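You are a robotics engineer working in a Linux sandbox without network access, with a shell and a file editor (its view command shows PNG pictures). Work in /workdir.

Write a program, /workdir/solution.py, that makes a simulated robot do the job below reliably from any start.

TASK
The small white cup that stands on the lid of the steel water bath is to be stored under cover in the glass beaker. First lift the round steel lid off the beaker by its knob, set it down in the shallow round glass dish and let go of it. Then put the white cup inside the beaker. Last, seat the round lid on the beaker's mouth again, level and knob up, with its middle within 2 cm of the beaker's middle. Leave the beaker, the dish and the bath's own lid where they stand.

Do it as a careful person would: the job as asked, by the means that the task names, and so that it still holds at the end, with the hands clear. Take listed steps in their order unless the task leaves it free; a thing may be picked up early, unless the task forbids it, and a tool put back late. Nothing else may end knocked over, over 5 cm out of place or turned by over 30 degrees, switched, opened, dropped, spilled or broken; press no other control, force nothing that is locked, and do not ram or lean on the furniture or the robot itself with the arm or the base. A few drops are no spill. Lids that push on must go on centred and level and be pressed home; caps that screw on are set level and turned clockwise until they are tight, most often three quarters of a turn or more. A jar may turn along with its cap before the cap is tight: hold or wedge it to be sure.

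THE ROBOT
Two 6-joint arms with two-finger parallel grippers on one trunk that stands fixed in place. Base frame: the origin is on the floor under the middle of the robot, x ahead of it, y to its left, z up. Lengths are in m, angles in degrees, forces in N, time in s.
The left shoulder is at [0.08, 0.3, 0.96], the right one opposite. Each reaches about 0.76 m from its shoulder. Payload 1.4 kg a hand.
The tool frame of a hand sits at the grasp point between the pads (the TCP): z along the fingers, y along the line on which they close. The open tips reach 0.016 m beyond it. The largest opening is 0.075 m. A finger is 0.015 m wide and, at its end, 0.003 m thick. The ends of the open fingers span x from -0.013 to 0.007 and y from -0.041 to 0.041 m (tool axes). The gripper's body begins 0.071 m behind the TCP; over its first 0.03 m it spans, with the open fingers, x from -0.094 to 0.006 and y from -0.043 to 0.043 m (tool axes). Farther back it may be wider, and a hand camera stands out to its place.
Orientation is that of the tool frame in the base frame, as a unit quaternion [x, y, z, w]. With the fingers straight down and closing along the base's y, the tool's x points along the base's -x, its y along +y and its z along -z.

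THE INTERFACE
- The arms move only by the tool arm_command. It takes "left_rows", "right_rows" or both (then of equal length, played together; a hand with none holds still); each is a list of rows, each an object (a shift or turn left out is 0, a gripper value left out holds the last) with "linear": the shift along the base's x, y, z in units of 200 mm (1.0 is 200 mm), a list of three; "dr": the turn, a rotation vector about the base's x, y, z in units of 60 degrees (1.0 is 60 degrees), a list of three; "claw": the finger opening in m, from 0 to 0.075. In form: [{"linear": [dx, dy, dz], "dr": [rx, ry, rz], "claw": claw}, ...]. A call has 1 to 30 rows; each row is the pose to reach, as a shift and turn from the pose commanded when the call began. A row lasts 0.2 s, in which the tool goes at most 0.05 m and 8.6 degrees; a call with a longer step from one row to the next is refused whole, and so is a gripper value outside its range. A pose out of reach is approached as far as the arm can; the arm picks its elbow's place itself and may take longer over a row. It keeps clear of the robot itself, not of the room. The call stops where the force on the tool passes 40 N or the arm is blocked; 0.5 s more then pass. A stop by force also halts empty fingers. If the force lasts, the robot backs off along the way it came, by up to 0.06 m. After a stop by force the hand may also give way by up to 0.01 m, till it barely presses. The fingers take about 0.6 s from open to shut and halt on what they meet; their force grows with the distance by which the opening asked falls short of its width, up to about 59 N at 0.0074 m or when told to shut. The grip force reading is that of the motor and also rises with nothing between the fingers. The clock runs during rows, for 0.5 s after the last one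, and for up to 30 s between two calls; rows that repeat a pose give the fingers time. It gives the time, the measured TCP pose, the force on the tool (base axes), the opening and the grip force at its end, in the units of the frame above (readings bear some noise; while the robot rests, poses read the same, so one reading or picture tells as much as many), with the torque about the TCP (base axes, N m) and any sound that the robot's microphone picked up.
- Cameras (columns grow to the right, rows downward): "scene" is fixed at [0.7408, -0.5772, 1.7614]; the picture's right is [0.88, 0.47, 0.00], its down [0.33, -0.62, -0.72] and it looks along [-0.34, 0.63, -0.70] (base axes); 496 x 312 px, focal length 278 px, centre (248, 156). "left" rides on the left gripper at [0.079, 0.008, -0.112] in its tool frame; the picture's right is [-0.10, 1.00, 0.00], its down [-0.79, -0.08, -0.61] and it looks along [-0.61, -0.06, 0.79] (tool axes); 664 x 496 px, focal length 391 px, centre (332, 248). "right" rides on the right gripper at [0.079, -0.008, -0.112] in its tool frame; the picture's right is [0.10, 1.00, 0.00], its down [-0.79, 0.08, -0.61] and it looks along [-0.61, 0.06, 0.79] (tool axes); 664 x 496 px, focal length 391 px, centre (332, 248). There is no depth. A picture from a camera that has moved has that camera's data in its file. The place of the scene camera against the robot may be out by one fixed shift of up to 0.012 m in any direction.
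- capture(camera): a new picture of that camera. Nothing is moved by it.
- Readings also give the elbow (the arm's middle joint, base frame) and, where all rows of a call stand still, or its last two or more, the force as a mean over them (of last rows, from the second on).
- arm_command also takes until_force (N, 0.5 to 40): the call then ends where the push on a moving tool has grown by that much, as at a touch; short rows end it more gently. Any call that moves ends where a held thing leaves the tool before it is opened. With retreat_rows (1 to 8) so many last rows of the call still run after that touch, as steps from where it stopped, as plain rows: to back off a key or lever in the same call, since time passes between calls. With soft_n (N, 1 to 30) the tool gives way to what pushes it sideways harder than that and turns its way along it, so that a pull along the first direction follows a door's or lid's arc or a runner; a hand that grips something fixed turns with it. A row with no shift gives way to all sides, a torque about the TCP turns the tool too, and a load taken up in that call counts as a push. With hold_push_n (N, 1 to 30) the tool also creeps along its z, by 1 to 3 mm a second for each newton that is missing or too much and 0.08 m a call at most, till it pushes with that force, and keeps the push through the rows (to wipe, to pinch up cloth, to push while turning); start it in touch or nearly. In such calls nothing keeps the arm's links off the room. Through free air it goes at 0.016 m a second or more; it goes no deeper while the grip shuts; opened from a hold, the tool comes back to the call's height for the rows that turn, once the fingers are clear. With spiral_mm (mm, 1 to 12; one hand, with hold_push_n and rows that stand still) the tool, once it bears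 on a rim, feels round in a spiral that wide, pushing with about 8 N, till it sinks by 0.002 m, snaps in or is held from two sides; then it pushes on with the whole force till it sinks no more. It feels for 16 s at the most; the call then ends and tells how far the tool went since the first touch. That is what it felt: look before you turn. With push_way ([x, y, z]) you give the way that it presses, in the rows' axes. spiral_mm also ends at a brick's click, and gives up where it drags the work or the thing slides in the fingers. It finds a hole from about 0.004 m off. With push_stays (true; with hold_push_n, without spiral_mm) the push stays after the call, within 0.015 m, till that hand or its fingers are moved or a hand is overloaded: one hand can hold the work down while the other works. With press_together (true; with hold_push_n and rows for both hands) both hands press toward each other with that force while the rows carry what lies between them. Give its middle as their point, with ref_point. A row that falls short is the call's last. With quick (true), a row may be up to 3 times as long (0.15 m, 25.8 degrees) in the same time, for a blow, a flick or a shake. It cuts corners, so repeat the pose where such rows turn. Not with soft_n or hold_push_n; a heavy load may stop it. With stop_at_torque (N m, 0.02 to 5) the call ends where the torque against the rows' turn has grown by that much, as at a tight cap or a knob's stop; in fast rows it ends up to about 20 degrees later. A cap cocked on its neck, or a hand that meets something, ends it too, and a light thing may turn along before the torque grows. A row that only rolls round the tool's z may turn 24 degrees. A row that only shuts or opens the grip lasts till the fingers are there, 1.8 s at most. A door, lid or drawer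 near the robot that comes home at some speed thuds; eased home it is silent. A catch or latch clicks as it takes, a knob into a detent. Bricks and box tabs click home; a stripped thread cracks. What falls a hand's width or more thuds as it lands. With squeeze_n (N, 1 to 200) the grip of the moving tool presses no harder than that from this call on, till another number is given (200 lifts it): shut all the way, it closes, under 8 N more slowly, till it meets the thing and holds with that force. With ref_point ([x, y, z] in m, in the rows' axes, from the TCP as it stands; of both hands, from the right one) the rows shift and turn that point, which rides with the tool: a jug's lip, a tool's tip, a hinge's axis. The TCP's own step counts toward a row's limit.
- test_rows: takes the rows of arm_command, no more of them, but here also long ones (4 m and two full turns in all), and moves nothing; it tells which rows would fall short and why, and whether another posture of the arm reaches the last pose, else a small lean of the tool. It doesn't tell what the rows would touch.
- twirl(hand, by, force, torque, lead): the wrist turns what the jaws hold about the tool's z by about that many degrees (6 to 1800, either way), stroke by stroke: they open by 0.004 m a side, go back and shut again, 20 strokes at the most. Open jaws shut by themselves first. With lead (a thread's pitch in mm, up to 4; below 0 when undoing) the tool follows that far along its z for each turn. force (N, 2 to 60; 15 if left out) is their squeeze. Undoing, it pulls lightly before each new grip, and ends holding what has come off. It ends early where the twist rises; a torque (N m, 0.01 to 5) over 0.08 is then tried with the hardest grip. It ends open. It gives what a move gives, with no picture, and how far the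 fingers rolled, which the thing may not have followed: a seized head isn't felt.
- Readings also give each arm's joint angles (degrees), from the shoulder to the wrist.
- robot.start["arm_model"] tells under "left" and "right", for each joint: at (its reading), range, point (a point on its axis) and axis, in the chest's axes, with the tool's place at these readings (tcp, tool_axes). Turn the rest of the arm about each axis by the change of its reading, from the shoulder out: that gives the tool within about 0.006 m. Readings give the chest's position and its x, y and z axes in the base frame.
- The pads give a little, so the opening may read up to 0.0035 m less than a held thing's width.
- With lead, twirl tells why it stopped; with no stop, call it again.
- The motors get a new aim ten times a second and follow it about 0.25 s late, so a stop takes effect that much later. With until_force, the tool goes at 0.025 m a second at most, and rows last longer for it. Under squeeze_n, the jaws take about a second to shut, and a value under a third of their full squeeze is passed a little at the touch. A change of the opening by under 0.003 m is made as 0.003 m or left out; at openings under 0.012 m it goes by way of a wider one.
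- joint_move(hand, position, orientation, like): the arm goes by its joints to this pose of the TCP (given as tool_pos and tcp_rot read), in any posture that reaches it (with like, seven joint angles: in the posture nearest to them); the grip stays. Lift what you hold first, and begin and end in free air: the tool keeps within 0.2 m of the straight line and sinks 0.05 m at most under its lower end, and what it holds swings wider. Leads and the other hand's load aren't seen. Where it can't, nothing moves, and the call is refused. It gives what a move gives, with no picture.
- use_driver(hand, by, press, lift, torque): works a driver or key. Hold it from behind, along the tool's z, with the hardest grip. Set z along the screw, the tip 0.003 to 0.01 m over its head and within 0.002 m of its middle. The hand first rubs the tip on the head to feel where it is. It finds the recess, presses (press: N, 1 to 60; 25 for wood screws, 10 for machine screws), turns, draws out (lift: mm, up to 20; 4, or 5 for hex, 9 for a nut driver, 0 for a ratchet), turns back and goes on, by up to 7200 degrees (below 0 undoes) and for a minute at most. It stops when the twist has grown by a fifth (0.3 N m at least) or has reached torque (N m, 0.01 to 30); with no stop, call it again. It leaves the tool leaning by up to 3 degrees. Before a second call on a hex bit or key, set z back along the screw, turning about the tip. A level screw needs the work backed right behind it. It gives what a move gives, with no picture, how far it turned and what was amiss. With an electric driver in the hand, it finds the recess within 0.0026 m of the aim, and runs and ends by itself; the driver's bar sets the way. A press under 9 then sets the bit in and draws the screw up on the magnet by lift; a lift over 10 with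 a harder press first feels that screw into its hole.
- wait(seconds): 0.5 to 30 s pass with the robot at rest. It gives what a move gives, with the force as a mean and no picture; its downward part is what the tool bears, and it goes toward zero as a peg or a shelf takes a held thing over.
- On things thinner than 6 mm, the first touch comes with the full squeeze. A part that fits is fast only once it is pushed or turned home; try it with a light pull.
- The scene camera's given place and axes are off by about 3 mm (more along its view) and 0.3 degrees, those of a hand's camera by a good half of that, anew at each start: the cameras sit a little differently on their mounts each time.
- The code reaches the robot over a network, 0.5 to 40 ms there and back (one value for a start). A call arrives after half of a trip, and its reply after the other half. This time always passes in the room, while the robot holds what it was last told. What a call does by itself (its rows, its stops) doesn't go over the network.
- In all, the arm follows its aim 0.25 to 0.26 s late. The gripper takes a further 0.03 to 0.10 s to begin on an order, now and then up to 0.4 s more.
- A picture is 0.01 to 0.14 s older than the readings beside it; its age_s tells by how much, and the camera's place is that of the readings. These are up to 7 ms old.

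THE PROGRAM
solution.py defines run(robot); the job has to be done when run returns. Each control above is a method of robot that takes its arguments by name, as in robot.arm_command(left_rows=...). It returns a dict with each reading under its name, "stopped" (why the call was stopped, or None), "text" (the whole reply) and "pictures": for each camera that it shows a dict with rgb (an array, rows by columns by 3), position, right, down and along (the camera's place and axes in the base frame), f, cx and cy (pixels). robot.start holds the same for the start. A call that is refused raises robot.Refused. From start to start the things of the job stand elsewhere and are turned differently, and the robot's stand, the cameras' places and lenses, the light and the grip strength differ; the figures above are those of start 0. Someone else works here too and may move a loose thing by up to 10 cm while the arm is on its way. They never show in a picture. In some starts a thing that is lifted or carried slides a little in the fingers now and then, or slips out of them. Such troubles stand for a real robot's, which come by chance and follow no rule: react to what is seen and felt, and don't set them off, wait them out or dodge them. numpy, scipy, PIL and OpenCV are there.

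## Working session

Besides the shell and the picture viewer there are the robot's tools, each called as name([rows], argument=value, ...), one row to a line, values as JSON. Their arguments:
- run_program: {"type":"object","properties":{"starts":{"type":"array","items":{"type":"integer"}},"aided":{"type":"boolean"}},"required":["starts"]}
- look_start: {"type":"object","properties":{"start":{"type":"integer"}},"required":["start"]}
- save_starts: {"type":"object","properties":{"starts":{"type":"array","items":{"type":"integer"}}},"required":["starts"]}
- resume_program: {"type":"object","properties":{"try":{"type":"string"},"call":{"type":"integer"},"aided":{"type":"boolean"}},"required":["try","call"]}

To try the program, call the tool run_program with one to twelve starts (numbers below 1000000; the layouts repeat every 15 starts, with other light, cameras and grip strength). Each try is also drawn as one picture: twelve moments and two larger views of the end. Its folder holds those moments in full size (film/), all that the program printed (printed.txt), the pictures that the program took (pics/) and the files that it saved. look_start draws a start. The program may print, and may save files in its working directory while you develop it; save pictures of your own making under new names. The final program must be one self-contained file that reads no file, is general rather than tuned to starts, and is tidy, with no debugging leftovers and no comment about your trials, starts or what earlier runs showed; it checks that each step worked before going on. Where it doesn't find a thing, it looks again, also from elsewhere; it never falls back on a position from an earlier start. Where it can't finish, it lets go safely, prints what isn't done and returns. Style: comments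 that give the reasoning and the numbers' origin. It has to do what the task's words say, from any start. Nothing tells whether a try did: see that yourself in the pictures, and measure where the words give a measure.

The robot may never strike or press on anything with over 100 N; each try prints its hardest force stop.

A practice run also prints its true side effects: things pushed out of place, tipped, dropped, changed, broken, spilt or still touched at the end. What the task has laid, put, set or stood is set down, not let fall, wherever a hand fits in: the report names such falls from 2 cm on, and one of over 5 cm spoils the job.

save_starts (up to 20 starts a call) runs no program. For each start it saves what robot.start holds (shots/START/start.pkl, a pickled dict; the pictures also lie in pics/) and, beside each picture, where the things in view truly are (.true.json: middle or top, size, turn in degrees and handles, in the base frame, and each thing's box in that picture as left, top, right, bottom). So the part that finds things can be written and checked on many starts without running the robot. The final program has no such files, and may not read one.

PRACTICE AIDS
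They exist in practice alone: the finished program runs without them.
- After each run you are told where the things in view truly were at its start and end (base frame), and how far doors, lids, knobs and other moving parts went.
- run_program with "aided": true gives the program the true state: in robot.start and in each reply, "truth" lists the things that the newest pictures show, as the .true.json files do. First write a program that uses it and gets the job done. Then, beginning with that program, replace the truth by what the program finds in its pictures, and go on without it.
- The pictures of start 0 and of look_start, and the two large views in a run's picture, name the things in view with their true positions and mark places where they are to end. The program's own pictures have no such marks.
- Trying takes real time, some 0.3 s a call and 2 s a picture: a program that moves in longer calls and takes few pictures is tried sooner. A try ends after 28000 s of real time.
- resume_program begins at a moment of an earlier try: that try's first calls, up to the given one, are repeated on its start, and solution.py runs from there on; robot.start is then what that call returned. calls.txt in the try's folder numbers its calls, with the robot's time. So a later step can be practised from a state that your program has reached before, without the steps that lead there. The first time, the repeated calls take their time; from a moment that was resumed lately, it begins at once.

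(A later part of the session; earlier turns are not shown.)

```bash
cd /workdir && cat src/a_head.py src/b_vision.py
```

```text
"""Stores the white cup under cover in the glass beaker.

1. The hand cameras are calibrated and locate the bench, the beaker, the dish and the bath.
2. The right hand lifts the lid off the beaker by its knob and sets it down in the dish.
3. The left hand fetches the cup from the bath, which the right one cannot reach, and stands it on the bench.
4. The right hand pinches the cup's wall, a grip slim enough to go deep into the beaker, and lowers it in.
5. The right hand seats the lid on the beaker again.

Things are found by fitting their outlines to the hand cameras' pictures. Each is looked at again from close by
before it is touched: a camera and its fingers share the arm's pose error, so that most of it drops out.
Whatever goes wrong raises Trouble; the hands then back off, and the step goes on from what is seen.

Lengths are in m, in the base frame unless said otherwise. The place of a thing is the middle of its underside;
that of the beaker and the dish is the middle of the rim.
"""

from collections import namedtuple
from itertools import chain, islice, tee

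import cv2
import numpy as np
from scipy.spatial.distance import cdist
from scipy.spatial.transform import Rotation

UP = np.array([0.0, 0.0, 1.0])

# Measured sizes of the furniture and the things. Where they stand is always taken from the pictures.
BENCH = 0.900
BATH_TOP = 1.187
BEAKER_RIM = BENCH + 0.095
DISH_RIM = BENCH + 0.014
GLASS_FLOOR = BENCH + 0.003
BEAKER_BORE = 0.0315  # inner radius
CUP_HEIGHT, CUP_RADIUS = 0.021, 0.015  # the cup is widest at the collar round its mouth
KNOB_HEIGHT = 0.022  # of the knob's widest part over the lid's underside

# The handle of the bath's lid is a bow of 8 mm rod, 40 mm high and 148 mm wide, parallel to the bench's edge.
# This is its centre line as seen from its left foot, the point by which the whole bath is located.
HANDLE_RADIUS = 0.004
HANDLE_ROD = np.array([[0, 0, z] for z in (4, 9, 14, 19, 24, 28)] + [[0, -1, 32.5], [0, -3.5, 36.5], [0, -7.5, 39]]
                      + [[0, -y, 40] for y in range(12, 74, 8)]) / 1000
HANDLE_ROD = np.vstack([HANDLE_ROD, HANDLE_ROD[::-1] * [1, -1, 1] - [0, 0.148, 0]])

# Corners of a finger's outline as its camera sees it, in the tool frame with y counted outward from the pad,
# and the two corners nearest to the gripper's body. The tip agrees with the data sheet: 16 mm long, 3 mm thick.
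FINGER = np.array([[6.9, 14.8, -30.0], [6.5, 7.5, -11.7], [6.2, 2.7, 16.3],
                   [5.4, 0.1, 16.3], [-7.6, 0.0, 14.6], [-33.7, 0.9, -18.0]]) / 1000
FINGER_ROOT = np.array([[7.0, 27.0, -54.0], [-56.0, 1.0, -46.0]]) / 1000

# A move brings a "hold", a point of the tool frame, to its goal.
TCP = np.zeros(3)
TIP_HOLD = np.array([0.006, 0.0, 0.0163])  # the corner of the fingertips that is lowest when the hand leans
PAD_HOLD = np.array([-0.001, 0.0, 0.0095])  # the middle of the pads' last 13 mm


class Trouble(Exception):
    """A step did not work out; it may be tried again."""


class Blocked(Trouble):
    """A hand has met something on its way."""


# ------------------------------------------------------------------------------------------------ geometry

# How a hand is held, in degrees. All zero is fingers down and closing along y, with the camera toward the robot.
# Pitch raises the fingers forward, yaw swings them to the left, and roll turns the hand about them.
Stance = namedtuple("Stance", "yaw pitch roll", defaults=[0.0])


def attitude(stances):
    """The tool's rotation matrix for one stance or for many."""
    angles = np.multiply(stances, [1, -1, 1]) + [0, 180, 0]
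    return Rotation.from_euler("ZYZ", angles, degrees=True).as_matrix()


def turn(vector):
    return cv2.Rodrigues(np.asarray(vector, float))[0]


def turn_between(new, old):
    return Rotation.from_matrix(new @ old.T).as_rotvec()


def heading(yaw):
    return np.stack([np.cos(np.radians(yaw)), np.sin(np.radians(yaw)), np.zeros(np.shape(yaw))], -1)


def unit(vectors):
    return vectors / np.linalg.norm(vectors, axis=-1, keepdims=True)


def at_height(point, height):
    return np.array([point[0], point[1], height])


def apart(a, b):
    """The distance as seen from above."""
    return np.linalg.norm((a - b)[..., :2], axis=-1)


def grid(*ranges):
    """All combinations of the ranges' values, one to a row."""
    return np.stack(np.meshgrid(*ranges, indexing="ij"), -1).reshape(-1, len(ranges))


def climb(rate, start, steps):
    """Pattern search for the nearest maximum of rate, to an eighth of the steps. Gives its place and its value."""
    pattern = grid(*[[0.0, -1.0, 1.0]] * len(steps)) @ steps
    scale = 1.0
    for _ in range(60):
        trials = start + scale * pattern
        scores = rate(trials)
        best = np.argmax(scores)
        start = trials[best]
        if best == 0:
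            scale /= 2
            if scale < 0.1:
                break
    return start, scores[best]


# -------------------------------------------------------------------------------------------------- vision

# Glass, bare steel and white plastic have no colour of their own to go by, so things are known by their outlines.
# An outline has one row for each of its points: the position (3), the way the contour runs there (3), the kind of
# contour, and a shift across it. For round things z is the axis and x points to the camera, so that one outline
# serves from all sides. The kinds: a step in brightness of either sense, no step at all, a step up or down toward
# the outside of the thing, and a thin dark or light line.
EDGE, CALM, RISE, FALL, DARK, LIGHT = range(6)


def arc(radius, height, first, last, kind, count):
    """Part of a circle round the axis, between two angles counted from the side that faces the camera."""
    angle = np.radians(first + (last - first) * (np.arange(count) + 0.5) / count)
    cos, sin, zero = np.cos(angle), np.sin(angle), np.zeros(count)
    return np.c_[radius * cos, radius * sin, zero + height, -sin, cos, zero, zero + kind, zero]


def line(start, end, kind, count):
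    start, end = np.array(start, float), np.array(end, float)
    points = start + ((np.arange(count) + 0.5) / count)[:, None] * (end - start)
    return np.c_[points, np.tile([*(end - start), kind, 0], (count, 1))]


def flanks(low_radius, low, high_radius, high, kind, count):
    """Both sides of a cone's silhouette. From a hand's length away they lie a tenth of the radius before the axis."""
    foot, top = np.array([0.1 * low_radius, low_radius, low]), np.array([0.1 * high_radius, high_radius, high])
    return np.vstack([line(foot, top, kind, count), line(top * [1, -1, 1], foot * [1, -1, 1], kind, count)])


def in_any_light(outline):
    """The same outline for a thing that may be lighter or darker than what is behind it."""
    outline = outline.copy()
    outline[np.isin(outline[:, 6], (RISE, FALL)), 6] = EDGE
    return outline


# All radii and heights are measured on the things. A glass rim shows as a dark line, the beaker's near rim as a
# dark band between two steps.
DISH = arc(0.0435, -0.0005, 0, 360, DARK, 56)
BEAKER = np.vstack([arc(0.0352, -0.0016, -105, 105, RISE, 20), arc(0.0336, -0.0008, -105, 105, FALL, 20),
                    arc(0.0344, -0.0008, 105, 255, DARK, 16)])

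# The lid mirrors the room, so most of its contours may step either way: the knob's foot, stem and head, the brim's
# upper and lower edge, and the shoulder of the dome.
KNOB = np.vstack([arc(0.0064, 0.0084, -80, 80, EDGE, 4), flanks(0.0046, 0.009, 0.0046, 0.015, EDGE, 3),
                  flanks(0.01, 0.02, 0.01, 0.024, EDGE, 2), arc(0.0092, 0.0252, 110, 250, EDGE, 7),
                  arc(0.0085, 0.0178, -70, 70, EDGE, 5)])
LID = np.vstack([arc(0.0337, 0.004, 60, 300, EDGE, 28), arc(0.0337, 0.004, -60, 60, LIGHT, 8),
                 arc(0.034, 0.0003, -80, 80, EDGE, 12), arc(0.0268, 0.0077, -100, 100, EDGE, 8), KNOB])
COVERED_BEAKER = np.vstack([LID, BEAKER[:40]])

# The cup is a cone of 12 to 14.4 mm radius under a collar 4 mm high. On the bath it is seen nearly from the side; on
# the bench it is seen from above and is lighter than the top. A fallen cup shows the camera its base or its mouth;
# the calm lines keep longer things with two parallel edges from passing for it.
CUP_FROM_SIDE = np.vstack([arc(0.0138, 0.021, 0, 360, LIGHT, 12), flanks(0.0152, 0.0172, 0.0152, 0.0205, EDGE, 3),
                           flanks(0.012, 0.002, 0.0135, 0.016, EDGE, 8), arc(0.012, -0.0004, -75, 75, RISE, 10),
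                           arc(0.0152, 0.0173, -75, 75, FALL, 10)])
CUP_FROM_ABOVE = np.vstack([arc(0.0137, 0.021, 0, 360, RISE, 32), arc(0.0146, 0.021, -110, 110, LIGHT, 10),
                            flanks(0.0153, 0.0172, 0.0153, 0.0205, FALL, 2), arc(0.0153, 0.0171, -75, 75, FALL, 6),
                            flanks(0.0125, 0.002, 0.0144, 0.015, FALL, 6), arc(0.0118, 0.0005, -75, 75, FALL, 8)])
CUP_WALL = np.vstack([flanks(0.012, 0.001, 0.0142, 0.016, FALL, 8), flanks(0.0153, 0.0172, 0.0153, 0.0205, FALL, 2)]
                     + [line([0, side * 0.019, z], [0, side * 0.03, z], CALM, 6)
                        for side in (1, -1) for z in (0, CUP_HEIGHT)])
CUP_BASE_FIRST = np.vstack([CUP_WALL, arc(0.0118, 0.0, 90, 270, RISE, 12), arc(0.0118, 0.0, -80, 80, EDGE, 6),
                            arc(0.0152, 0.0208, -90, 90, RISE, 14), arc(0.0146, 0.0172, -70, 70, EDGE, 6)])
CUP_MOUTH_FIRST = np.vstack([CUP_WALL, arc(0.0137, 0.021, 0, 360, RISE, 16), arc(0.0152, 0.0208, 90, 270, FALL, 8),
                             arc(0.0146, 0.021, -80, 80, LIGHT, 4), arc(0.0118, 0.0005, -80, 80, FALL, 12)])

# The handle: both sides of the rod with calm beyond them, and the lower ends of the legs. The legs count most, as
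# the bar looks the same all along. To tell it from the other rods about the bath, BATH_LID adds the bath's front
# and left edge and the bare sheet before the handle.
HANDLE = np.c_[HANDLE_ROD, np.gradient(HANDLE_ROD, axis=0)][np.r_[:10, 13, 20, 24:34, :3, 31:34]]
HANDLE = np.vstack([np.c_[HANDLE, np.tile([kind, sign * aside], (len(HANDLE), 1))]
                    for kind, aside in ((EDGE, 0.0038), (CALM, 0.0065)) for sign in (1, -1)]
                   + [line([-0.003, y - 0.0025, 0], [-0.003, y + 0.0025, 0], EDGE, 5) for y in HANDLE_ROD[[0, -1], 1]])
BATH_LID = np.vstack([HANDLE, line([-0.098, 0.06, 0], [-0.098, -0.2, 0], EDGE, 12),
                      line([-0.09, 0.066, 0], [0, 0.066, 0], EDGE, 8)]
                     + [line([x, 0.045, 0], [x, -0.19, 0], CALM, 16) for x in (-0.055, -0.025)]
                     + [line([-0.065, y, 0], [-0.012, y, 0], CALM, 2) for y in np.arange(0.045, -0.19, -0.012)])

# One way in which a thing may stand: its outline, the height of its place, the least score that counts as a find,
# its axis, the blur in pixels that suits its contours, and a part of it that has to be seen as well.
Guise = namedtuple("Guise", "outline height least axis blur mark", defaults=[UP, 1.1, None])


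class View:
    """A hand camera's picture with the place it was taken from.

    An outline's score runs from -1 to 1. A thing in plain sight gets 0.3 to 0.7, clutter up to about 0.25; the thin,
    shiny handle gets half as much.
    """

    def __init__(self, picture, pos, rot, eye, eye_axes, width):
        self.grey = cv2.cvtColor(picture["rgb"], cv2.COLOR_RGB2GRAY)
        self.focal, self.middle = picture["f"], np.array([picture["cx"], picture["cy"]]) - 0.5
        self.pos, self.rot, self.width = pos, rot, width
        self.origin, self.axes = pos + rot @ eye, rot @ eye_axes
        # The fingers and the gripper's body, with a border of 3 pixels, count neither for a match nor against it.
        hidden = np.zeros(self.grey.shape, np.uint8)
        for sign in (1, -1):
            corners = np.vstack([FINGER_ROOT[:1], FINGER, FINGER_ROOT[1:]]) + [0, width / 2, 0]
            pixels = self.project(pos + (corners * [1, sign, 1]) @ rot.T)
            cv2.fillPoly(hidden, [pixels.round().astype(np.int32)], 1)
        hidden[int(self.project(pos + rot @ [0.007, 0, -0.05])[1]):] = 1
        self.free = (1 - cv2.dilate(hidden, np.ones((7, 7), np.uint8))).astype(np.float32)
        self.filtered = {}

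    def project(self, points):
        local = (points - self.origin) @ self.axes
        return local[..., :2] / np.maximum(local[..., 2:], 1e-3) * self.focal + self.middle

    def rays(self, pixels):
        flat = (pixels - self.middle) / self.focal
        return np.concatenate([flat, np.ones_like(flat[..., :1])], -1) @ self.axes.T

    def straight_edges(self):
        """For each long straight edge: the normal of its plane of sight in the tool frame, and a weight."""
        found = cv2.createLineSegmentDetector().detect(self.grey)[0]
        ends = np.zeros((0, 2, 2)) if found is None else found.reshape(-1, 2, 2).astype(float)
        length = np.linalg.norm(ends[:, 0] - ends[:, 1], axis=1)
        column, row = ends.mean(1).astype(int).T
        keep = (length > 18) & (cv2.erode(self.free, np.ones((15, 15)))[row, column] > 0)
        rays = self.rays(ends[keep])
        return unit(np.cross(rays[:, 0], rays[:, 1])) @ self.rot, np.minimum(length[keep], 120)

    def slopes(self, blur):
        """The first and second derivatives of the brightness, scaled so that a step gives the same at any blur."""
        if blur not in self.filtered:
            smooth = cv2.GaussianBlur(self.grey.astype(np.float32), (0, 0), blur)
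            first = [cv2.Sobel(smooth, -1, *order, scale=blur / 8) for order in ((1, 0), (0, 1))]
            second = [cv2.Sobel(smooth, -1, *order, scale=blur ** 2 / 4) for order in ((2, 0), (1, 1), (0, 2))]
            self.filtered[blur] = cv2.merge(first + second + [self.free])
        return self.filtered[blur]

    def respond(self, outline, places, frames, blur, faint):
        """How well each point of the outline agrees with the picture at each place, and whether it is in sight.

        Contrast across the contour counts for it and contrast along it against it. Dividing by their sum makes this
        independent of the light; contrast below faint (in grey levels) is taken for grain.
        """
        frames, outline = (frames @ self.axes).astype(np.float32), outline.astype(np.float32)
        points = outline[:, :3] @ frames + ((places - self.origin) @ self.axes).astype(np.float32)[:, None]
        ways = outline[:, 3:6] @ frames
        depth = np.maximum(points[..., 2], 1e-3)
        x, y = points[..., 0] / depth, points[..., 1] / depth
        nx, ny = y * ways[..., 2] - ways[..., 1], ways[..., 0] - x * ways[..., 2]
        size = np.hypot(nx, ny) + 1e-9
        nx, ny = nx / size, ny / size
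        aside = outline[:, 7] / depth * np.hypot(1, x * nx + y * ny)
        x, y = x + nx * aside, y + ny * aside
        focal, column, row = np.float32([self.focal, *self.middle])
        seen = cv2.remap(self.slopes(blur), x * focal + column, y * focal + row, cv2.INTER_LINEAR)
        gx, gy, gxx, gxy, gyy, free = np.moveaxis(seen, -1, 0)
        across = gx * nx + gy * ny
        bend = gxx * nx * nx + 2 * gxy * nx * ny + gyy * ny * ny
        kind = outline[:, 6].astype(int)
        signal = np.where(kind >= DARK, bend, np.where(kind <= CALM, np.abs(across), across))
        signal = np.where((kind == FALL) | (kind == LIGHT), -signal, signal)
        clutter = np.where(kind >= DARK, np.abs(gxx + gyy - bend) + np.abs(across) / 2, np.abs(gy * nx - gx * ny))
        value = (signal - clutter) / (np.abs(signal) + clutter + faint)
        return np.where(kind == CALM, -np.maximum(value, 0), value), free

    def facing(self, places, axes):
        """Frames that turn a round thing's outline toward the camera."""
        axes = np.broadcast_to(axes, places.shape)
        side = unit(np.cross(axes, self.origin - places))
        return np.stack([np.cross(side, axes), side, axes], 1)

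    def match(self, outline, places, axes=UP, blur=1.1, faint=3.0, least_seen=0.65):
        """The score at each place. It falls off where less than the share least_seen of the outline is in sight."""
        frames = np.tile(np.eye(3), (len(places), 1, 1)) if axes is None else self.facing(places, axes)
        scores = []
        for first in range(0, len(places), 200):
            value, free = self.respond(outline, places[first:first + 200], frames[first:first + 200], blur, faint)
            scores.append((value * free).sum(1) / np.maximum(free.sum(1), least_seen * len(outline)))
        return np.concatenate(scores)

    def pixel_steps(self, outline, place):
        """Shifts that change the outline's picture by one pixel: sideways, upward, and in size."""
        ray = place - self.origin
        distance = np.linalg.norm(ray)
        side = unit(np.cross(ray, UP))
        steps = [side, np.cross(ray, side) / distance, ray / np.abs(outline[:, :2]).max()]
        return np.array(steps) * distance / self.focal

    def fit(self, guise, seed):
        """The best place near the seed. Size gives the depth, helped by the height, which is known to about 4 mm."""
        outline, height, _, axis, blur, mark = guise
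        steps = self.pixel_steps(outline, seed)

        def rate(places):
            return self.match(outline, places, axis, blur) - 0.01 * ((places[:, 2] - height) / 0.004) ** 2

        trials = seed + grid(np.arange(-4, 5), np.arange(-4, 5), np.arange(-3, 4)) @ steps
        place, score = climb(rate, trials[np.argmax(rate(trials))], steps / 2)
        if mark is not None:
            # A bare beaker looks much like a covered one but for the knob's strong contrasts.
            around = place + grid([-1, 0, 1], np.arange(-2, 3), [0]) @ steps
            score = min(score, 2.5 * self.match(mark, around, axis, faint=12.0).max())
        return place, score

    def best_fit(self, guise, places):
        """Rates the places on a blurred picture, refines the five best that lie apart, and gives the winner."""
        if len(places) == 0:
            return None, 0.0
        scores = self.match(guise.outline, places, guise.axis, 1.64 * guise.blur, 2.0)
        pixels, fits = self.project(places), []
        for _ in range(5):
            best = np.argmax(scores)
            fits.append(self.fit(guise, places[best]))
            scores[np.linalg.norm(pixels - pixels[best], axis=1) < 8] = -1
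        return max(fits, key=lambda found: found[1])

    def track(self, guise, place):
        """Finds a thing within 12 mm, as much as two postures of the arm disagree about one place."""
        steps = self.pixel_steps(guise.outline, place)
        span = 0.012 / np.linalg.norm(steps[0])
        across = np.arange(-span, span, 3)
        return self.best_fit(guise, place + grid(across, across, [-1.5, 0, 1.5]) @ steps)

    def search(self, guise, allowed):
        """Tries every third pixel clear of the gripper's body. Beyond 0.55 m things are too small to be told apart."""
        (rows, columns), height = self.grey.shape, guise.height
        rays = self.rays(grid(np.arange(0.0, columns, 3), np.arange(-30.0, 0.7 * rows, 3)))
        rays = rays[rays[:, 2] * (height - self.origin[2]) > 1e-6]
        places = self.origin + rays * ((height - self.origin[2]) / rays[:, 2:])
        places = places[apart(places, self.origin) < 0.55]
        return self.best_fit(guise, places[allowed(places)])

    def hide(self, outline, place, axis):
        """Leaves out what a held thing covers."""
        pixels = self.project(place + outline[:, :3] @ self.facing(place[None], axis)[0])
        hull = cv2.convexHull(pixels.round().astype(np.int32))
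        cv2.fillPoly(self.free, [hull], 0)
        cv2.polylines(self.free, [hull], True, 0, 7)
        self.filtered = {}

    def fit_handle(self, outline, near, span):
        """Finds the handle's left foot within span of near, then leaves the rod out, as it may cross the cup."""
        def rater(blur):
            def rate(places):
                astray = np.sum(((places - near) / span) ** 2, 1)
                return self.match(outline, places, None, blur, 2.0, 1.0) - 0.02 * astray
            return rate

        trials = near + grid(*[np.arange(-far, far, step) for far, step in zip(span, (0.004, 0.002, 0.002))])
        seeds = trials[np.argsort(-rater(1.8)(trials))[:8]]
        steps = self.pixel_steps(outline, seeds[0])
        foot, score = max((climb(rater(1.1), seed, steps) for seed in seeds), key=lambda found: found[1])
        width = 2 * HANDLE_RADIUS * self.focal / np.linalg.norm(foot - self.origin)
        cv2.polylines(self.free, [self.project(foot + HANDLE_ROD).round().astype(np.int32)], False, 0, int(width) + 2)
        self.filtered = {}
        return foot, score

    def bench_edge(self):
        """Going toward the robot over the white top, the x at which most of a 16 cm strip turns 15 % darker."""
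        ahead = np.arange(0.5, 0.24, -0.002)
        points = grid(ahead, self.origin[1] + np.linspace(-0.08, 0.08, 33), [BENCH])
        pixels = self.project(points).reshape(len(ahead), -1, 2).astype(np.float32)
        seen = cv2.remap(self.grey, pixels, None, cv2.INTER_LINEAR, borderMode=cv2.BORDER_REPLICATE) + 1.0
        darker = np.flatnonzero(np.quantile(seen[3:] / seen[:-3], 0.7, axis=1) < 0.85)
        if len(darker) == 0:
            raise Trouble("the bench's edge is not in view")
        return ahead[darker[0] + 3]

    def fit_held(self, outline, place, axis, pivot):
        """The place, axis and score of a thing that may have slid by some 6 mm or tilted by some 0.15 rad.

        The pivot is the height on its axis at which it is held or rests.
        """
        hinge = place + axis * pivot
        tilts = unit(np.array([np.cross(self.rot[:, 1], axis), self.rot[:, 1]]))

        def unpack(trials):
            axes = unit(axis + trials[:, 3:] @ tilts)
            return trials[:, :3] - axes * pivot, axes

        def rater(blur):
            def rate(trials):
                moved = np.linalg.norm(trials[:, :3] - hinge, axis=1) / 0.006
                tilted = np.linalg.norm(trials[:, 3:], axis=1) / 0.15
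                return self.match(outline, *unpack(trials), blur=blur) - 0.01 * (moved ** 2 + tilted ** 2)
            return rate

        steps = np.diag([0, 0, 0, 1, 1]) / self.focal * 0.14 / np.abs(outline[:, :2]).max()
        steps[:3, :3] = self.pixel_steps(outline, hinge)
        trials = np.r_[hinge, 0, 0] + grid(np.arange(-6, 7, 3), np.arange(-24, 25, 3), np.arange(-3, 4, 1.5),
                                           np.arange(-12, 13, 3), [0]) @ steps
        scores = rater(1.8)(trials)
        fits = [climb(rater(1.1), trials[i], steps) for i in np.argsort(-scores)[:3]]
        best, score = max(fits, key=lambda found: found[1])
        places, axes = unpack(best[None])
        return places[0], axes[0], score


def camera_shift(views):
    """How far the camera sits from its given place on the hand, by where it shows its own dark fingers."""
    def rater(blur):
        def rate(shifts):
            total = 0.0
            for view in views:
                parts = []
                for sign, kind in ((1, RISE), (-1, FALL)):
                    corners = (FINGER + [0, view.width / 2, 0]) * [1, sign, 1]
                    parts += [line(a, b, kind, n) for a, b, n in zip(corners, corners[1:], (6, 12, 2, 6, 8))]
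                frames = np.broadcast_to(view.rot.T, (len(shifts), 3, 3))
                total += view.respond(np.vstack(parts), view.pos - shifts @ view.rot.T, frames, blur, 15.0)[0].mean(1)
            return total / len(views)
        return rate

    trials = grid(*[np.arange(-0.0075, 0.008, 0.0015)] * 3)
    steps = views[0].axes.T @ views[0].rot * [[0.0004], [0.0004], [0.001]]
    rough, _ = climb(rater(2.0), trials[np.argmax(rater(2.0)(trials))], steps)
    return climb(rater(1.0), rough, steps / 2)
```

```bash
cd /workdir && cat src/c_arm.py src/c_plan.py
```

```text
# ---------------------------------------------------------------------------------------------------- arms

WRIST = np.array([-0.044, 0.0, -0.166])  # where the last two joints' axes cross, in the tool frame (arm model)

# What a hand holds: the thing, the opening below which it is gone, its place and axis in the tool frame, and the
# stance in which it was picked up.
Load = namedtuple("Load", "thing least_width foot axis stance")


class Arm:
    """One arm with its camera. pos and rot are the tool's pose, corrected by what calibrate has found."""

    def __init__(self, robot, side):
        self.robot, self.side = robot, side
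        start = robot.start
        model = start["arm_model"][side]
        self.real = [i for i, axis in enumerate(model["axis"]) if np.any(axis)]  # six of the seven readings
        chest = np.array(start["chest position"])
        self.zero = np.radians(model["at"])[self.real]
        self.limits = np.radians(model["range"])[self.real]
        self.pivots = np.array(model["point"])[self.real] + chest
        self.axes = unit(np.array(model["axis"])[self.real])
        self.tool_pos = np.array(model["tcp"]) + chest
        self.tool_rot = Rotation.from_matrix(np.array(model["tool_axes"]).T).as_matrix()
        self.offset = np.zeros(6)  # true joint angles less their readings
        self.anchor = np.zeros(3)  # the shift that these offsets alone would give the tool in its first posture
        self.slack = np.zeros(6)  # commanded joint angles less their readings
        self.read(start)
        self.home, self.stance, self.load = self.joints, Stance(0, 0), None
        picture = start["pictures"][side]
        self.eye = self.rot.T @ (picture["position"] - self.pos)
        camera = Rotation.from_matrix(np.array([picture[key] for key in ("right", "down", "along")]).T)
        self.eye_axes = self.rot.T @ camera.as_matrix()

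    def forward(self, joints):
        """The tool's position, rotation and Jacobian by the arm model."""
        rot, shift, pivots, axes = np.eye(3), np.zeros(3), [], []
        for pivot, axis, angle in zip(self.pivots, self.axes, joints - self.zero):
            pivots.append(rot @ pivot + shift)
            axes.append(rot @ axis)
            rot = rot @ turn(axis * angle)
            shift = pivots[-1] - rot @ pivot
        pos = rot @ self.tool_pos + shift
        return pos, rot @ self.tool_rot, np.hstack([np.cross(axes, pos - pivots), axes]).T

    def inverse(self, pos, rot, joints):
        """Damped Newton steps from the given joints. The arm is straight at an elbow angle of 15 degrees."""
        for _ in range(30):
            at, facing, jacobian = self.forward(joints)
            error = np.r_[pos - at, turn_between(rot, facing)]
            if np.abs(error).max() < 2e-5:
                break
            for _ in range(2):
                step = np.linalg.solve(jacobian.T @ jacobian + 1e-5 * np.eye(6), jacobian.T @ error)
                if joints[2] > np.radians(16) or step[2] >= 0:
                    break
                jacobian[:, 2] = 0
            joints = joints + step / max(1.0, np.abs(step).max() / 0.3)
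            joints[2] = max(joints[2], np.radians(16))
        return joints

    def pose(self, joints):
        pos, rot, _ = self.forward(joints + self.offset)
        return pos - self.anchor, rot

    def solve(self, pos, rot, joints):
        return self.inverse(pos + self.anchor, rot, joints + self.offset) - self.offset

    def reaches(self, pos, rot):
        """Whether the pose can be held with room left for corrections.

        At 27 degrees the elbow is 3 mm short of full stretch. The wrist needs a margin for its offset and for the
        command's lead, and the straighter the arm, the more it bends for each millimetre.
        """
        joints = self.solve(pos, rot, self.joints)
        elbow, spare = np.degrees(joints[2]), np.degrees(((self.limits.T - joints) * [[-1], [1]]).min(0))
        stretch = np.interp(elbow, [27, 42, 70], [2.5, 1, 0])
        wrist_margin = 6 + np.degrees(max(self.offset[3], 0)) * (1 + min(stretch, 1)) + 4 * stretch
        return (np.linalg.norm(self.pose(joints)[0] - pos) < 0.001 and elbow > 27 and spare.min() > 3
                and spare[3] > wrist_margin)

    def wrists(self, pos, rots):
        """The wrist as seen from the shoulder, the way in which the arm's plane points, and the link before it."""
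        wrist = pos + self.anchor + rots @ WRIST - self.pivots[0]
        outward, fingers = unit(wrist * [1, 1, 0]), rots[:, :, 2]
        return wrist, outward, unit(outward * np.sum(outward * fingers, 1, keepdims=True) + fingers * UP)

    def within_reach(self, pos, rots):
        """A quick form of reaches for many poses: upper arm and forearm span 0.512 m, the next link 0.074 m."""
        wrist, outward, last_link = self.wrists(pos, rots)
        shoulder = 0.02 * outward + (self.pivots[1] - self.pivots[0]) * UP
        return np.linalg.norm(wrist - 0.074 * last_link - shoulder, axis=1) < 0.512

    def reachable(self, points, stance, hold=TCP):
        """The stance nearest to the wanted one in which all the points are reached."""
        pitches = np.r_[np.arange(stance.pitch, 91), stance.pitch - np.arange(1, 11)]
        for yaw, pitch in grid(np.linspace(stance.yaw, self.azimuth(points[0]), 4), pitches):
            rot = attitude([yaw, pitch, stance.roll])
            if all(self.reaches(point - rot @ hold, rot) for point in points):
                return Stance(yaw, pitch, stance.roll)
        raise Trouble("out of the %s arm's reach" % self.side)

    def azimuth(self, point):
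        x, y, _ = point - self.pivots[0]
        return np.degrees(np.arctan2(y, x))

    def read(self, reply):
        """The pose is read more finely than the joints, so these are worked back from it."""
        pos = np.array(reply[self.side + "_tool_pos"])
        rot = Rotation.from_quat(reply[self.side + "_tcp_rot"]).as_matrix()
        self.joints = self.inverse(pos, rot, np.radians(reply[self.side + "_joint angles"])[self.real])
        self.pos, self.rot = self.pose(self.joints)
        self.width = reply[self.side + "_width"]

    def send(self, rows, **options):
        """Runs the rows and checks that they got through and that the load is still held."""
        try:
            reply = self.robot.arm_command(**{self.side + "_rows": rows}, **options)
        except self.robot.Refused as refusal:
            raise Trouble("the %s arm refuses the move (%s)" % (self.side, refusal))
        self.read(reply)
        stopped = reply["stopped"] or ""
        if stopped:
            self.slack = np.zeros(6)  # a stop sets the command back to the measured pose
        if self.load and (self.width < self.load.least_width or "left the tool" in stopped):
            self.report_loss()
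        if stopped:
            raise (Trouble if "left the tool" in stopped else Blocked)("the %s arm %s" % (self.side, stopped))

    def report_loss(self):
        load, self.load = self.load, None
        load.thing.lose(self.at(load.foot))
        raise Trouble("the %s has slipped out of the fingers" % load.thing.name)

    def move(self, pos, rot, step=0.035):
        """A straight move in rows of at most step and 6 degrees, well within the limits of 0.05 m and 8.6 degrees.

        Friction leaves each joint short of its command, so it is sent on by its measured play, in the sense in which
        it turns; the shoulder's play grows as the arm is stretched out. Half of what is still missing is added to
        the next move, which takes up the sag under a load without overshooting.
        """
        shift, swing = pos - self.pos, turn_between(rot, self.rot)
        count = int(max(1, np.ceil(np.linalg.norm(shift) / step), np.ceil(np.linalg.norm(swing) / np.radians(6))))
        count = min(count, 29)
        from_pos, from_rot, _ = self.forward(self.joints + self.slack)
        joints, rows = self.joints, []
        for share in np.arange(1, count + 1) / count:
            goal = self.solve(self.pos + shift * share, turn(swing * share) @ self.rot, joints)
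            stretch = apart(self.pos + shift * share, self.pivots[0])
            play = np.radians([0.14, 1.15 * stretch, 0.25, 0.28, 0.15, 0.2])
            moving = np.abs(goal - joints) > np.radians(0.06) / count
            self.slack = np.where(moving, np.sign(goal - joints) * play, self.slack)
            joints = goal
            to_pos, to_rot, _ = self.forward(joints + self.slack)
            rows.append({"linear": ((to_pos - from_pos) / 0.2).tolist(),
                         "dr": (np.degrees(turn_between(to_rot, from_rot)) / 60).tolist()})
        self.send(rows + rows[-1:])
        self.slack = self.slack + 0.5 * (joints - self.joints)

    def at(self, hold):
        return self.pos + self.rot @ hold

    def go(self, point, stance=None, hold=TCP, step=0.035):
        self.stance = self.reachable([point], stance or self.stance, hold)
        rot = attitude(self.stance)
        self.move(point - rot @ hold, rot, step)

    def settle(self, point, stance=None, hold=TCP):
        """Goes slowly and corrects to 1.5 mm. In free air a move misses by under 1 cm, and a repeat halves that."""
        for again in range(4):
            before = self.at(hold)
            self.go(point, stance, hold, step=0.01)
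            miss = np.linalg.norm(point - self.at(hold))
            if miss < 0.0015:
                break
            stuck = again and miss > 0.007 and np.linalg.norm(self.at(hold) - before) < 0.5 * miss
            if stuck or miss > 0.014:
                raise Blocked("something is in the %s hand's way" % self.side)

    def travel(self, point, stance, hold, height):
        """Goes over the things on the bench at that height. On the bath's side it goes across near the robot."""
        here = self.at(hold)
        if apart(point, here) > 0.04:
            if here[2] < height - 0.005:
                self.go(at_height(here, height), None, hold)
            near, far = sorted((here, point), key=lambda end: end[0])
            if np.abs(far - near)[:2].min() > 0.015 and max(near[1], far[1]) > -0.2:
                self.go(np.array([near[0], far[1], max(height, here[2])]), stance, hold)
            if point[2] < height - 0.005:
                self.go(at_height(point, height), stance, hold)
        self.go(point, stance, hold)

    def grip(self, width, **options):
        self.send([{"claw": float(width)}], **options)

    def seize(self, thing, squeeze, narrowest, widest, shut=0.0):
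        """Grips the thing and checks by the opening that it is between the fingers."""
        foot, axis, opening = self.rot.T @ (thing.place - self.pos), self.rot.T @ thing.guise.axis, self.width
        self.grip(shut, squeeze_n=squeeze)
        if not narrowest < self.width < widest:
            self.grip(opening)
            raise Trouble("the fingers have missed the %s" % thing.name)
        self.load = Load(thing, (self.width + 2 * shut) / 3, foot, axis, self.stance)

    def release(self, width):
        self.load = None
        self.grip(width)

    def carry(self, point, stance=None, step=0.035):
        self.go(point, stance, self.load.foot, step)

    def levelled(self, stance):
        """The stance, changed so that it makes up for a load that has tilted by over 6 degrees in the fingers."""
        x, y, z = self.load.axis
        if attitude(stance)[2] @ self.load.axis > np.cos(np.radians(6)):
            return stance
        return Stance(stance.yaw, *np.degrees([np.arccos(-z), np.arctan2(y, -x)]))

    def look_past_load(self, outline, pivot):
        """Checks that the load is there, notes how it sits in the fingers now, and gives the view without it."""
        view, load = self.look(), self.load
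        foot, axis, score = view.fit_held(outline, self.at(load.foot), self.rot @ load.axis, pivot)
        if score < 0.12:
            self.report_loss()
        if score > 0.25:
            self.load = load = load._replace(foot=self.rot.T @ (foot - self.pos), axis=self.rot.T @ axis)
        view.hide(outline, self.at(load.foot), self.rot @ load.axis)
        return view

    def shoot(self):
        return self.robot.capture(camera=self.side)["pictures"][self.side], self.joints, self.width

    def view(self, shot):
        picture, joints, width = shot
        return View(picture, *self.pose(joints), self.eye, self.eye_axes, width)

    def look(self):
        return self.view(self.shoot())

    def calibrate(self, shots):
        """Finds the camera's true place on the hand, and the offsets of the three wrist joints.

        The hand's true attitude lies up to 6 degrees from its reading. Most long edges in the room run along one of
        the base's axes, so the offsets are those that put most edges' planes of sight on an axis.
        """
        shift, score = camera_shift([self.view(shot) for shot in shots])
        if score < 0.3:
            raise Trouble("the %s camera does not show its fingers" % self.side)
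        self.eye = self.eye + shift
        edges = [(shot[1], *self.view(shot).straight_edges()) for shot in shots]

        def rater(spread):
            def rate(offsets):
                votes = 0.0
                for joints, normals, lengths in edges:
                    _, rot, jacobian = self.forward(joints)
                    turns = [Rotation.from_rotvec(offsets[:, [i]] * jacobian[3:, 3 + i]) for i in range(3)]
                    rots = (turns[0] * turns[1] * turns[2]).as_matrix() @ rot
                    miss = np.abs(rots @ normals.T).min(1)
                    votes += np.exp(-(miss / spread) ** 2 / 2) @ lengths
                return votes
            return rate

        trials = grid(*[np.radians(np.arange(-9.0, 9.5))] * 3)
        best = trials[np.argmax(np.concatenate([rater(0.014)(some) for some in np.array_split(trials, 60)]))]
        best, _ = climb(rater(0.008), best, np.radians(0.5) * np.eye(3))
        self.offset = np.r_[0, 0, 0, best]
        self.anchor = self.forward(self.home + self.offset)[0] - self.forward(self.home)[0]
        self.pos, self.rot = self.pose(self.joints)


# ------------------------------------------------------------------------------------------------ planning

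# Obstacles are upright boxes, given by two corners, and balls, given as rows of x, y, z and radius.


def rod(start, end):
    return np.linspace(start, end, int(np.linalg.norm(np.subtract(end, start)) / 0.007) + 2)


def ring(middle, radius, thickness):
    points = middle + arc(radius, 0, 0, 360, EDGE, int(radius / 0.001))[:, :3]
    return np.c_[points, np.full(len(points), thickness)]


def box_gap(points, low, high):
    """The distance from a box, below zero inside it."""
    beyond = np.maximum(np.float32(low) - points, points - np.float32(high))
    return np.linalg.norm(np.maximum(beyond, 0), axis=-1) + np.minimum(beyond.max(-1), 0)


# A finger is a wedge with a flat back on the camera's side. Each section gives z, the x of its sloping edge and its
# thickness. The wrist's motor sticks out of the arm beside the last link.
SECTIONS = np.array([[-62, -90, 27], [-54, -88, 27], [-44, -66, 22], [-30, -46, 14.8], [-12, -29, 7.5],
                     [16.3, -6.5, 2.7]]) / 1000
FINGER_BACK, MOTOR_RADIUS = 0.0066, 0.034

# The bath and the rig that belongs to it, measured from the handle's left foot: the air pump on the bench, and the
# flow meter's valve and tube, which hang beside the lid.
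BATH_BOX = np.array([[-0.098, -0.36, -0.3], [0.45, 0.071, 0.0]])
BATH_CORNER = rod([-0.094, -0.356, -0.28, 0.006], [-0.094, -0.356, -0.08, 0.006])
PUMP_BOX = np.array([[-0.24, 0.12, -0.3], [0.016, 0.29, -0.175]])
HANDLE_BALLS = np.c_[HANDLE_ROD, np.full(len(HANDLE_ROD), HANDLE_RADIUS)]
FLOW_METER = np.vstack([rod([0.014, 0.103, 0.101, 0.014], [0.07, 0.103, 0.101, 0.014])[::2],
                        rod([0.047, 0.103, 0.115, 0.014], [0.047, 0.103, 0.22, 0.014])[::2]])


class Space:
    """Tells how much room a hand has among obstacles, for many poses at once."""

    def __init__(self, arm, boxes, balls, origin=np.zeros(3)):
        self.arm, self.boxes, self.balls, self.origin = arm, boxes, balls, origin
        self.camera = arm.eye - 0.012 * arm.eye_axes[:, 2]  # the middle of its housing, a ball of 16 mm radius

    def motors(self, pos, rots):
        _, outward, last_link = self.arm.wrists(self.origin + pos, rots)
        return pos + rots @ WRIST + 0.065 * np.cross(last_link, np.cross(UP, outward))

    def gap(self, pos, rots, width, balls):
        """The balls' least distance from the fingers, the body, its two slides, the wrist, the camera and the motor."""
        local = np.float32((balls[:, :3] - pos[:, None]) @ rots)
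        x, y, z = np.moveaxis(local, -1, 0)
        edge, thick = (np.interp(z, SECTIONS[:, 0], SECTIONS[:, i]) for i in (1, 2))
        outward = np.abs(y) - width / 2
        gaps = [np.maximum.reduce([x - FINGER_BACK, 0.75 * (edge - x), -outward, 0.93 * (outward - thick),
                                   z - SECTIONS[-1, 0], -0.071 - z]),
                box_gap(local, [-0.094, -0.043, -0.09], [0.006, 0.043, -0.068]),
                box_gap(local, [-0.02, width / 2 - 0.045, -0.071], [0.006, width / 2, -0.056]),
                box_gap(local, [-0.09, -width / 2, -0.071], [-0.068, 0.045 - width / 2, -0.056]),
                np.maximum(np.hypot(x - WRIST[0], y) - 0.029, z + 0.08),
                np.linalg.norm(local - self.camera, axis=-1) - 0.016,
                np.linalg.norm(balls[:, :3] - self.motors(pos, rots)[:, None], axis=-1) - MOTOR_RADIUS]
        return (np.minimum.reduce(gaps) - balls[:, 3]).min(1)

    def room(self, pos, rots, width):
        """The least distance from any obstacle. Against the boxes, the hand's corners stand in for it."""
        corners = [[x, side * (width / 2 + thick), z, -0.003] for z, edge, thick in SECTIONS
                   for x in (edge, FINGER_BACK) for side in (1, -1)]
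        stalk = np.linspace(np.r_[self.camera, 0.016], np.r_[WRIST[0], 0, -0.13, 0], 5)
        hand = np.vstack([corners, stalk, grid([-0.094, 0.006], [-0.043, 0.043], [-0.09], [0])])
        rooms = []
        for first in range(0, len(pos), 200):
            some = pos[first:first + 200], rots[first:first + 200]
            points = np.float32(some[0][:, None] + hand[:, :3] @ some[1].swapaxes(1, 2))
            gaps = [(box_gap(points, *box) - hand[:, 3]).min(1) for box in self.boxes]
            gaps += [box_gap(self.motors(*some), *box) - MOTOR_RADIUS for box in self.boxes]
            rooms.append(np.min(gaps + [self.gap(*some, width, self.balls)], 0))
        return np.concatenate(rooms)

    def room_along(self, pos, rots, width, shifts):
        return np.min([self.room(pos + share * shifts, rots, width) for share in np.arange(1, 7) / 6], 0)

    def room_from_above(self, points, stances, hold, width):
        rots = attitude(stances)
        pos = points - rots @ hold
        above = 0.1 * UP - 0.03 * heading(stances[:, 0])
        room = np.minimum(self.room(pos, rots, width), self.room_along(pos, rots, width, above))
        return np.where(self.arm.within_reach(pos, rots), room, -1)

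    def choose(self, points, stances, costs, hold, width):
        """The cheapest stance that comes down with over 3 mm of room, or None. Room up to 12 mm offsets the cost."""
        points = np.broadcast_to(points, stances.shape)
        room = self.room_from_above(points, stances, hold, width)
        for i in np.argsort(costs - np.minimum(room, 0.012))[:100]:
            rot = attitude(stances[i])
            if room[i] > 0.003 and self.arm.reaches(points[i] - rot @ hold, rot):
                return Stance(*stances[i])
        return None


# The bath's top is so high and far that the fingers reach it only pointing forward, and the camera then hangs
# below them. So a cup close to the handle cannot be gripped; it is first pushed clear with one fingertip. Either the
# open hand is rolled over, so that its lower finger goes under the bar, or the shut fingers go past the left leg.
# A manner of pushing: the opening, the rolls to try, the side on which the cup is (90 is left, 0 ahead), how far the
# tip goes past the cup's middle, and the angle by which the stroke leans back toward the hand.
UNDER_BAR, PAST_LEG = (0.075, (75, 90)), (0.0, (0, 10, 20, 30, 45))
PUSHES = [(0.075, (90,), 0, -0.0065, 0), (*UNDER_BAR, 90, 0.002, 0), (*UNDER_BAR, 90, 0.005, 12),
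          (*PAST_LEG, 90, 0.003, 0), (*PAST_LEG, 90, 0.009, 25)]

# The hold comes in along way to start, which counts from the cup. It then grips, or pushes by stroke if there is one.
Plan = namedtuple("Plan", "stance width hold start way stroke room")
PORCH = np.array([-0.07, 0.0, 0.0])  # from the outer end of a way in to where the hand is clear of the bath


def awkwardness(cups):
    """How far cups are from the free part of the lid, between the handle and the left edge and 5 cm from the bar."""
    from_bar = np.hypot(cups[..., 0], np.maximum(cups[..., 1], 0))
    return np.linalg.norm((cups - [0.05, 0.037, 0]) * [0.4, 1, 0], axis=-1) + 3 * np.maximum(0.05 - from_bar, 0)


class BathPlanner(Space):
    """Plans the left hand's next move at the cup, counting from the handle's left foot."""

    # Straight ways in, as length and descent: from level ones under the bar to steep ones over it.
    WAYS = np.array([[0.09, 0.0], [0.09, 0.02], [0.09, 0.045], [0.09, 0.08], [0.05, 0.05], [0.05, 0.08]])

    def __init__(self, arm, foot, cup, berth):
        super().__init__(arm, [BATH_BOX], np.vstack([HANDLE_BALLS, FLOW_METER + [0, 0, 0, berth]]), foot)
        self.cup = cup - foot
        self.cup_wall = np.vstack([ring(self.cup + 0.019 * UP, 0.013, 0.002), ring(self.cup + 0.01 * UP, 0.011, 0.002)])

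    def way_in(self, pos, rots, width, fetching):
        """The roomiest way to each pose. A fetched cup has to rise on the way back and pass the handle as well."""
        back = -unit(rots[:, :, 2] * [1, 1, 0])
        ways = np.array([length * back + rise * UP for length, rise in self.WAYS])
        rooms = []
        for way in ways:
            room = [self.room_along(pos, rots, width, way), self.room_along(pos + way, rots, width, PORCH)]
            room += [self.gap(pos + share * way, rots, width, self.cup_wall) + 0.008 for share in (0.1, 0.2, 0.35)]
            if fetching:
                cups = self.cup_wall[:, :3] + np.linspace(0 * way, way, 12)[:, :, None]
                room.append(cdist(cups.reshape(-1, 3), HANDLE_ROD).reshape(12, len(pos), -1).min((0, 2)) - 0.006)
                room.append(way[:, 2] / 2)
            rooms.append(np.where(self.arm.within_reach(self.origin + pos + way, rots), np.min(room, 0), -1))
        best = np.argmax(rooms, 0), np.arange(len(pos))
        return ways[best], np.array(rooms)[best]

    def place(self, stances, hold, starts, width):
        rots = attitude(stances)
        pos = self.cup + starts - rots @ hold
        return pos, rots, np.where(self.arm.within_reach(self.origin + pos, rots), self.room(pos, rots, width), -1)

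    def grip(self):
        """The roomiest grip round the cup: 3.5 mm of play a side, the tips at half its height and past its middle."""
        options = grid(np.arange(-48, 16, 3), np.arange(50, 87, 2), np.arange(-12, 25, 4), [0.003, 0.007])
        stances, width = options[:, :3], 0.037
        starts = options[:, 3:] * heading(stances[:, 0]) + 0.011 * UP
        cost = np.abs(options - [0, 50, 0, 0.007]) @ [2e-5, 1e-4, 1e-4, 0.4]
        pos, rots, room = self.place(stances, TIP_HOLD, starts, width)
        top = np.argsort(cost - np.minimum(room, 0.012))[:100]
        ways, way_room = self.way_in(pos[top], rots[top], width, True)
        room = np.minimum(room[top], way_room)
        best = np.argmin(cost[top] - np.minimum(room, 0.012))
        return Plan(Stance(*stances[top[best]]), width, TIP_HOLD, starts[top[best]], ways[best], None, room[best])

    def push(self, width, rolls, face, past, slip):
        """The best push in this manner and its worth. It acts low on the wall, or the cup would tip, not slide."""
        options = grid(np.arange(-64, 13, 4), np.arange(68, 89, 2), rolls, [0.009, 0.014])
        stances, heights = options[:, :3], options[:, 3:]
        ahead, aside, along = (heading(stances[:, 0] + face + angle) for angle in (-90, 0, slip))
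        hold = TIP_HOLD - [0, width / 2, 0]
        starts = past * ahead - (CUP_RADIUS + 0.003) * aside + heights * UP
        pos, rots, room = self.place(stances, hold, starts, width)
        keep = np.flatnonzero(room >= min(room.max(), 0))
        lengths = np.arange(0.004, 0.036 if slip else 0.08, 0.004)[:, None, None]
        strokes = lengths * along[keep]
        rooms = np.array([np.minimum(room[keep], self.room(pos[keep] + s, rots[keep], width)) for s in strokes])
        rooms = np.minimum.accumulate(rooms)
        # The first 4 mm close the gap to the cup, and as the cup rolls on the finger it follows under half of a draw.
        pushed, drawn = lengths * np.cos(np.radians(slip)) - 0.004, 0.42 * lengths * np.sin(np.radians(slip))
        gain = awkwardness(self.cup) - awkwardness(self.cup + pushed * aside[keep] - drawn * ahead[keep])

        def worth(gain, room):
            # A gain under 6 mm is lost in the errors. The first millimetres of room are worth the most.
            return np.where(gain > 0.006, gain, -1) + 4 * np.minimum(room, 0.004) + 2 * np.minimum(room, 0.008)

        length, top = np.unravel_index(np.argsort(-worth(gain, rooms), None)[:30], gain.shape)
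        ways, way_room = self.way_in(pos[keep[top]], rots[keep[top]], width, False)
        room = np.minimum(rooms[length, top], way_room)
        worths = worth(gain[length, top], room)
        best = np.argmax(worths)
        index = keep[top[best]]
        return worths[best], Plan(Stance(*stances[index]), width, hold, starts[index], ways[best],
                                  strokes[length[best], top[best]], room[best])

    def plan(self):
        """A grip if it has 4.5 mm of room, twice the error of a close look; else whichever is roomier."""
        grip = self.grip()
        if grip.room > 0.0045:
            return grip
        worth, push = max((self.push(*manner) for manner in PUSHES), key=lambda option: option[0])
        return push if worth > -0.5 and push.room > grip.room else grip
```

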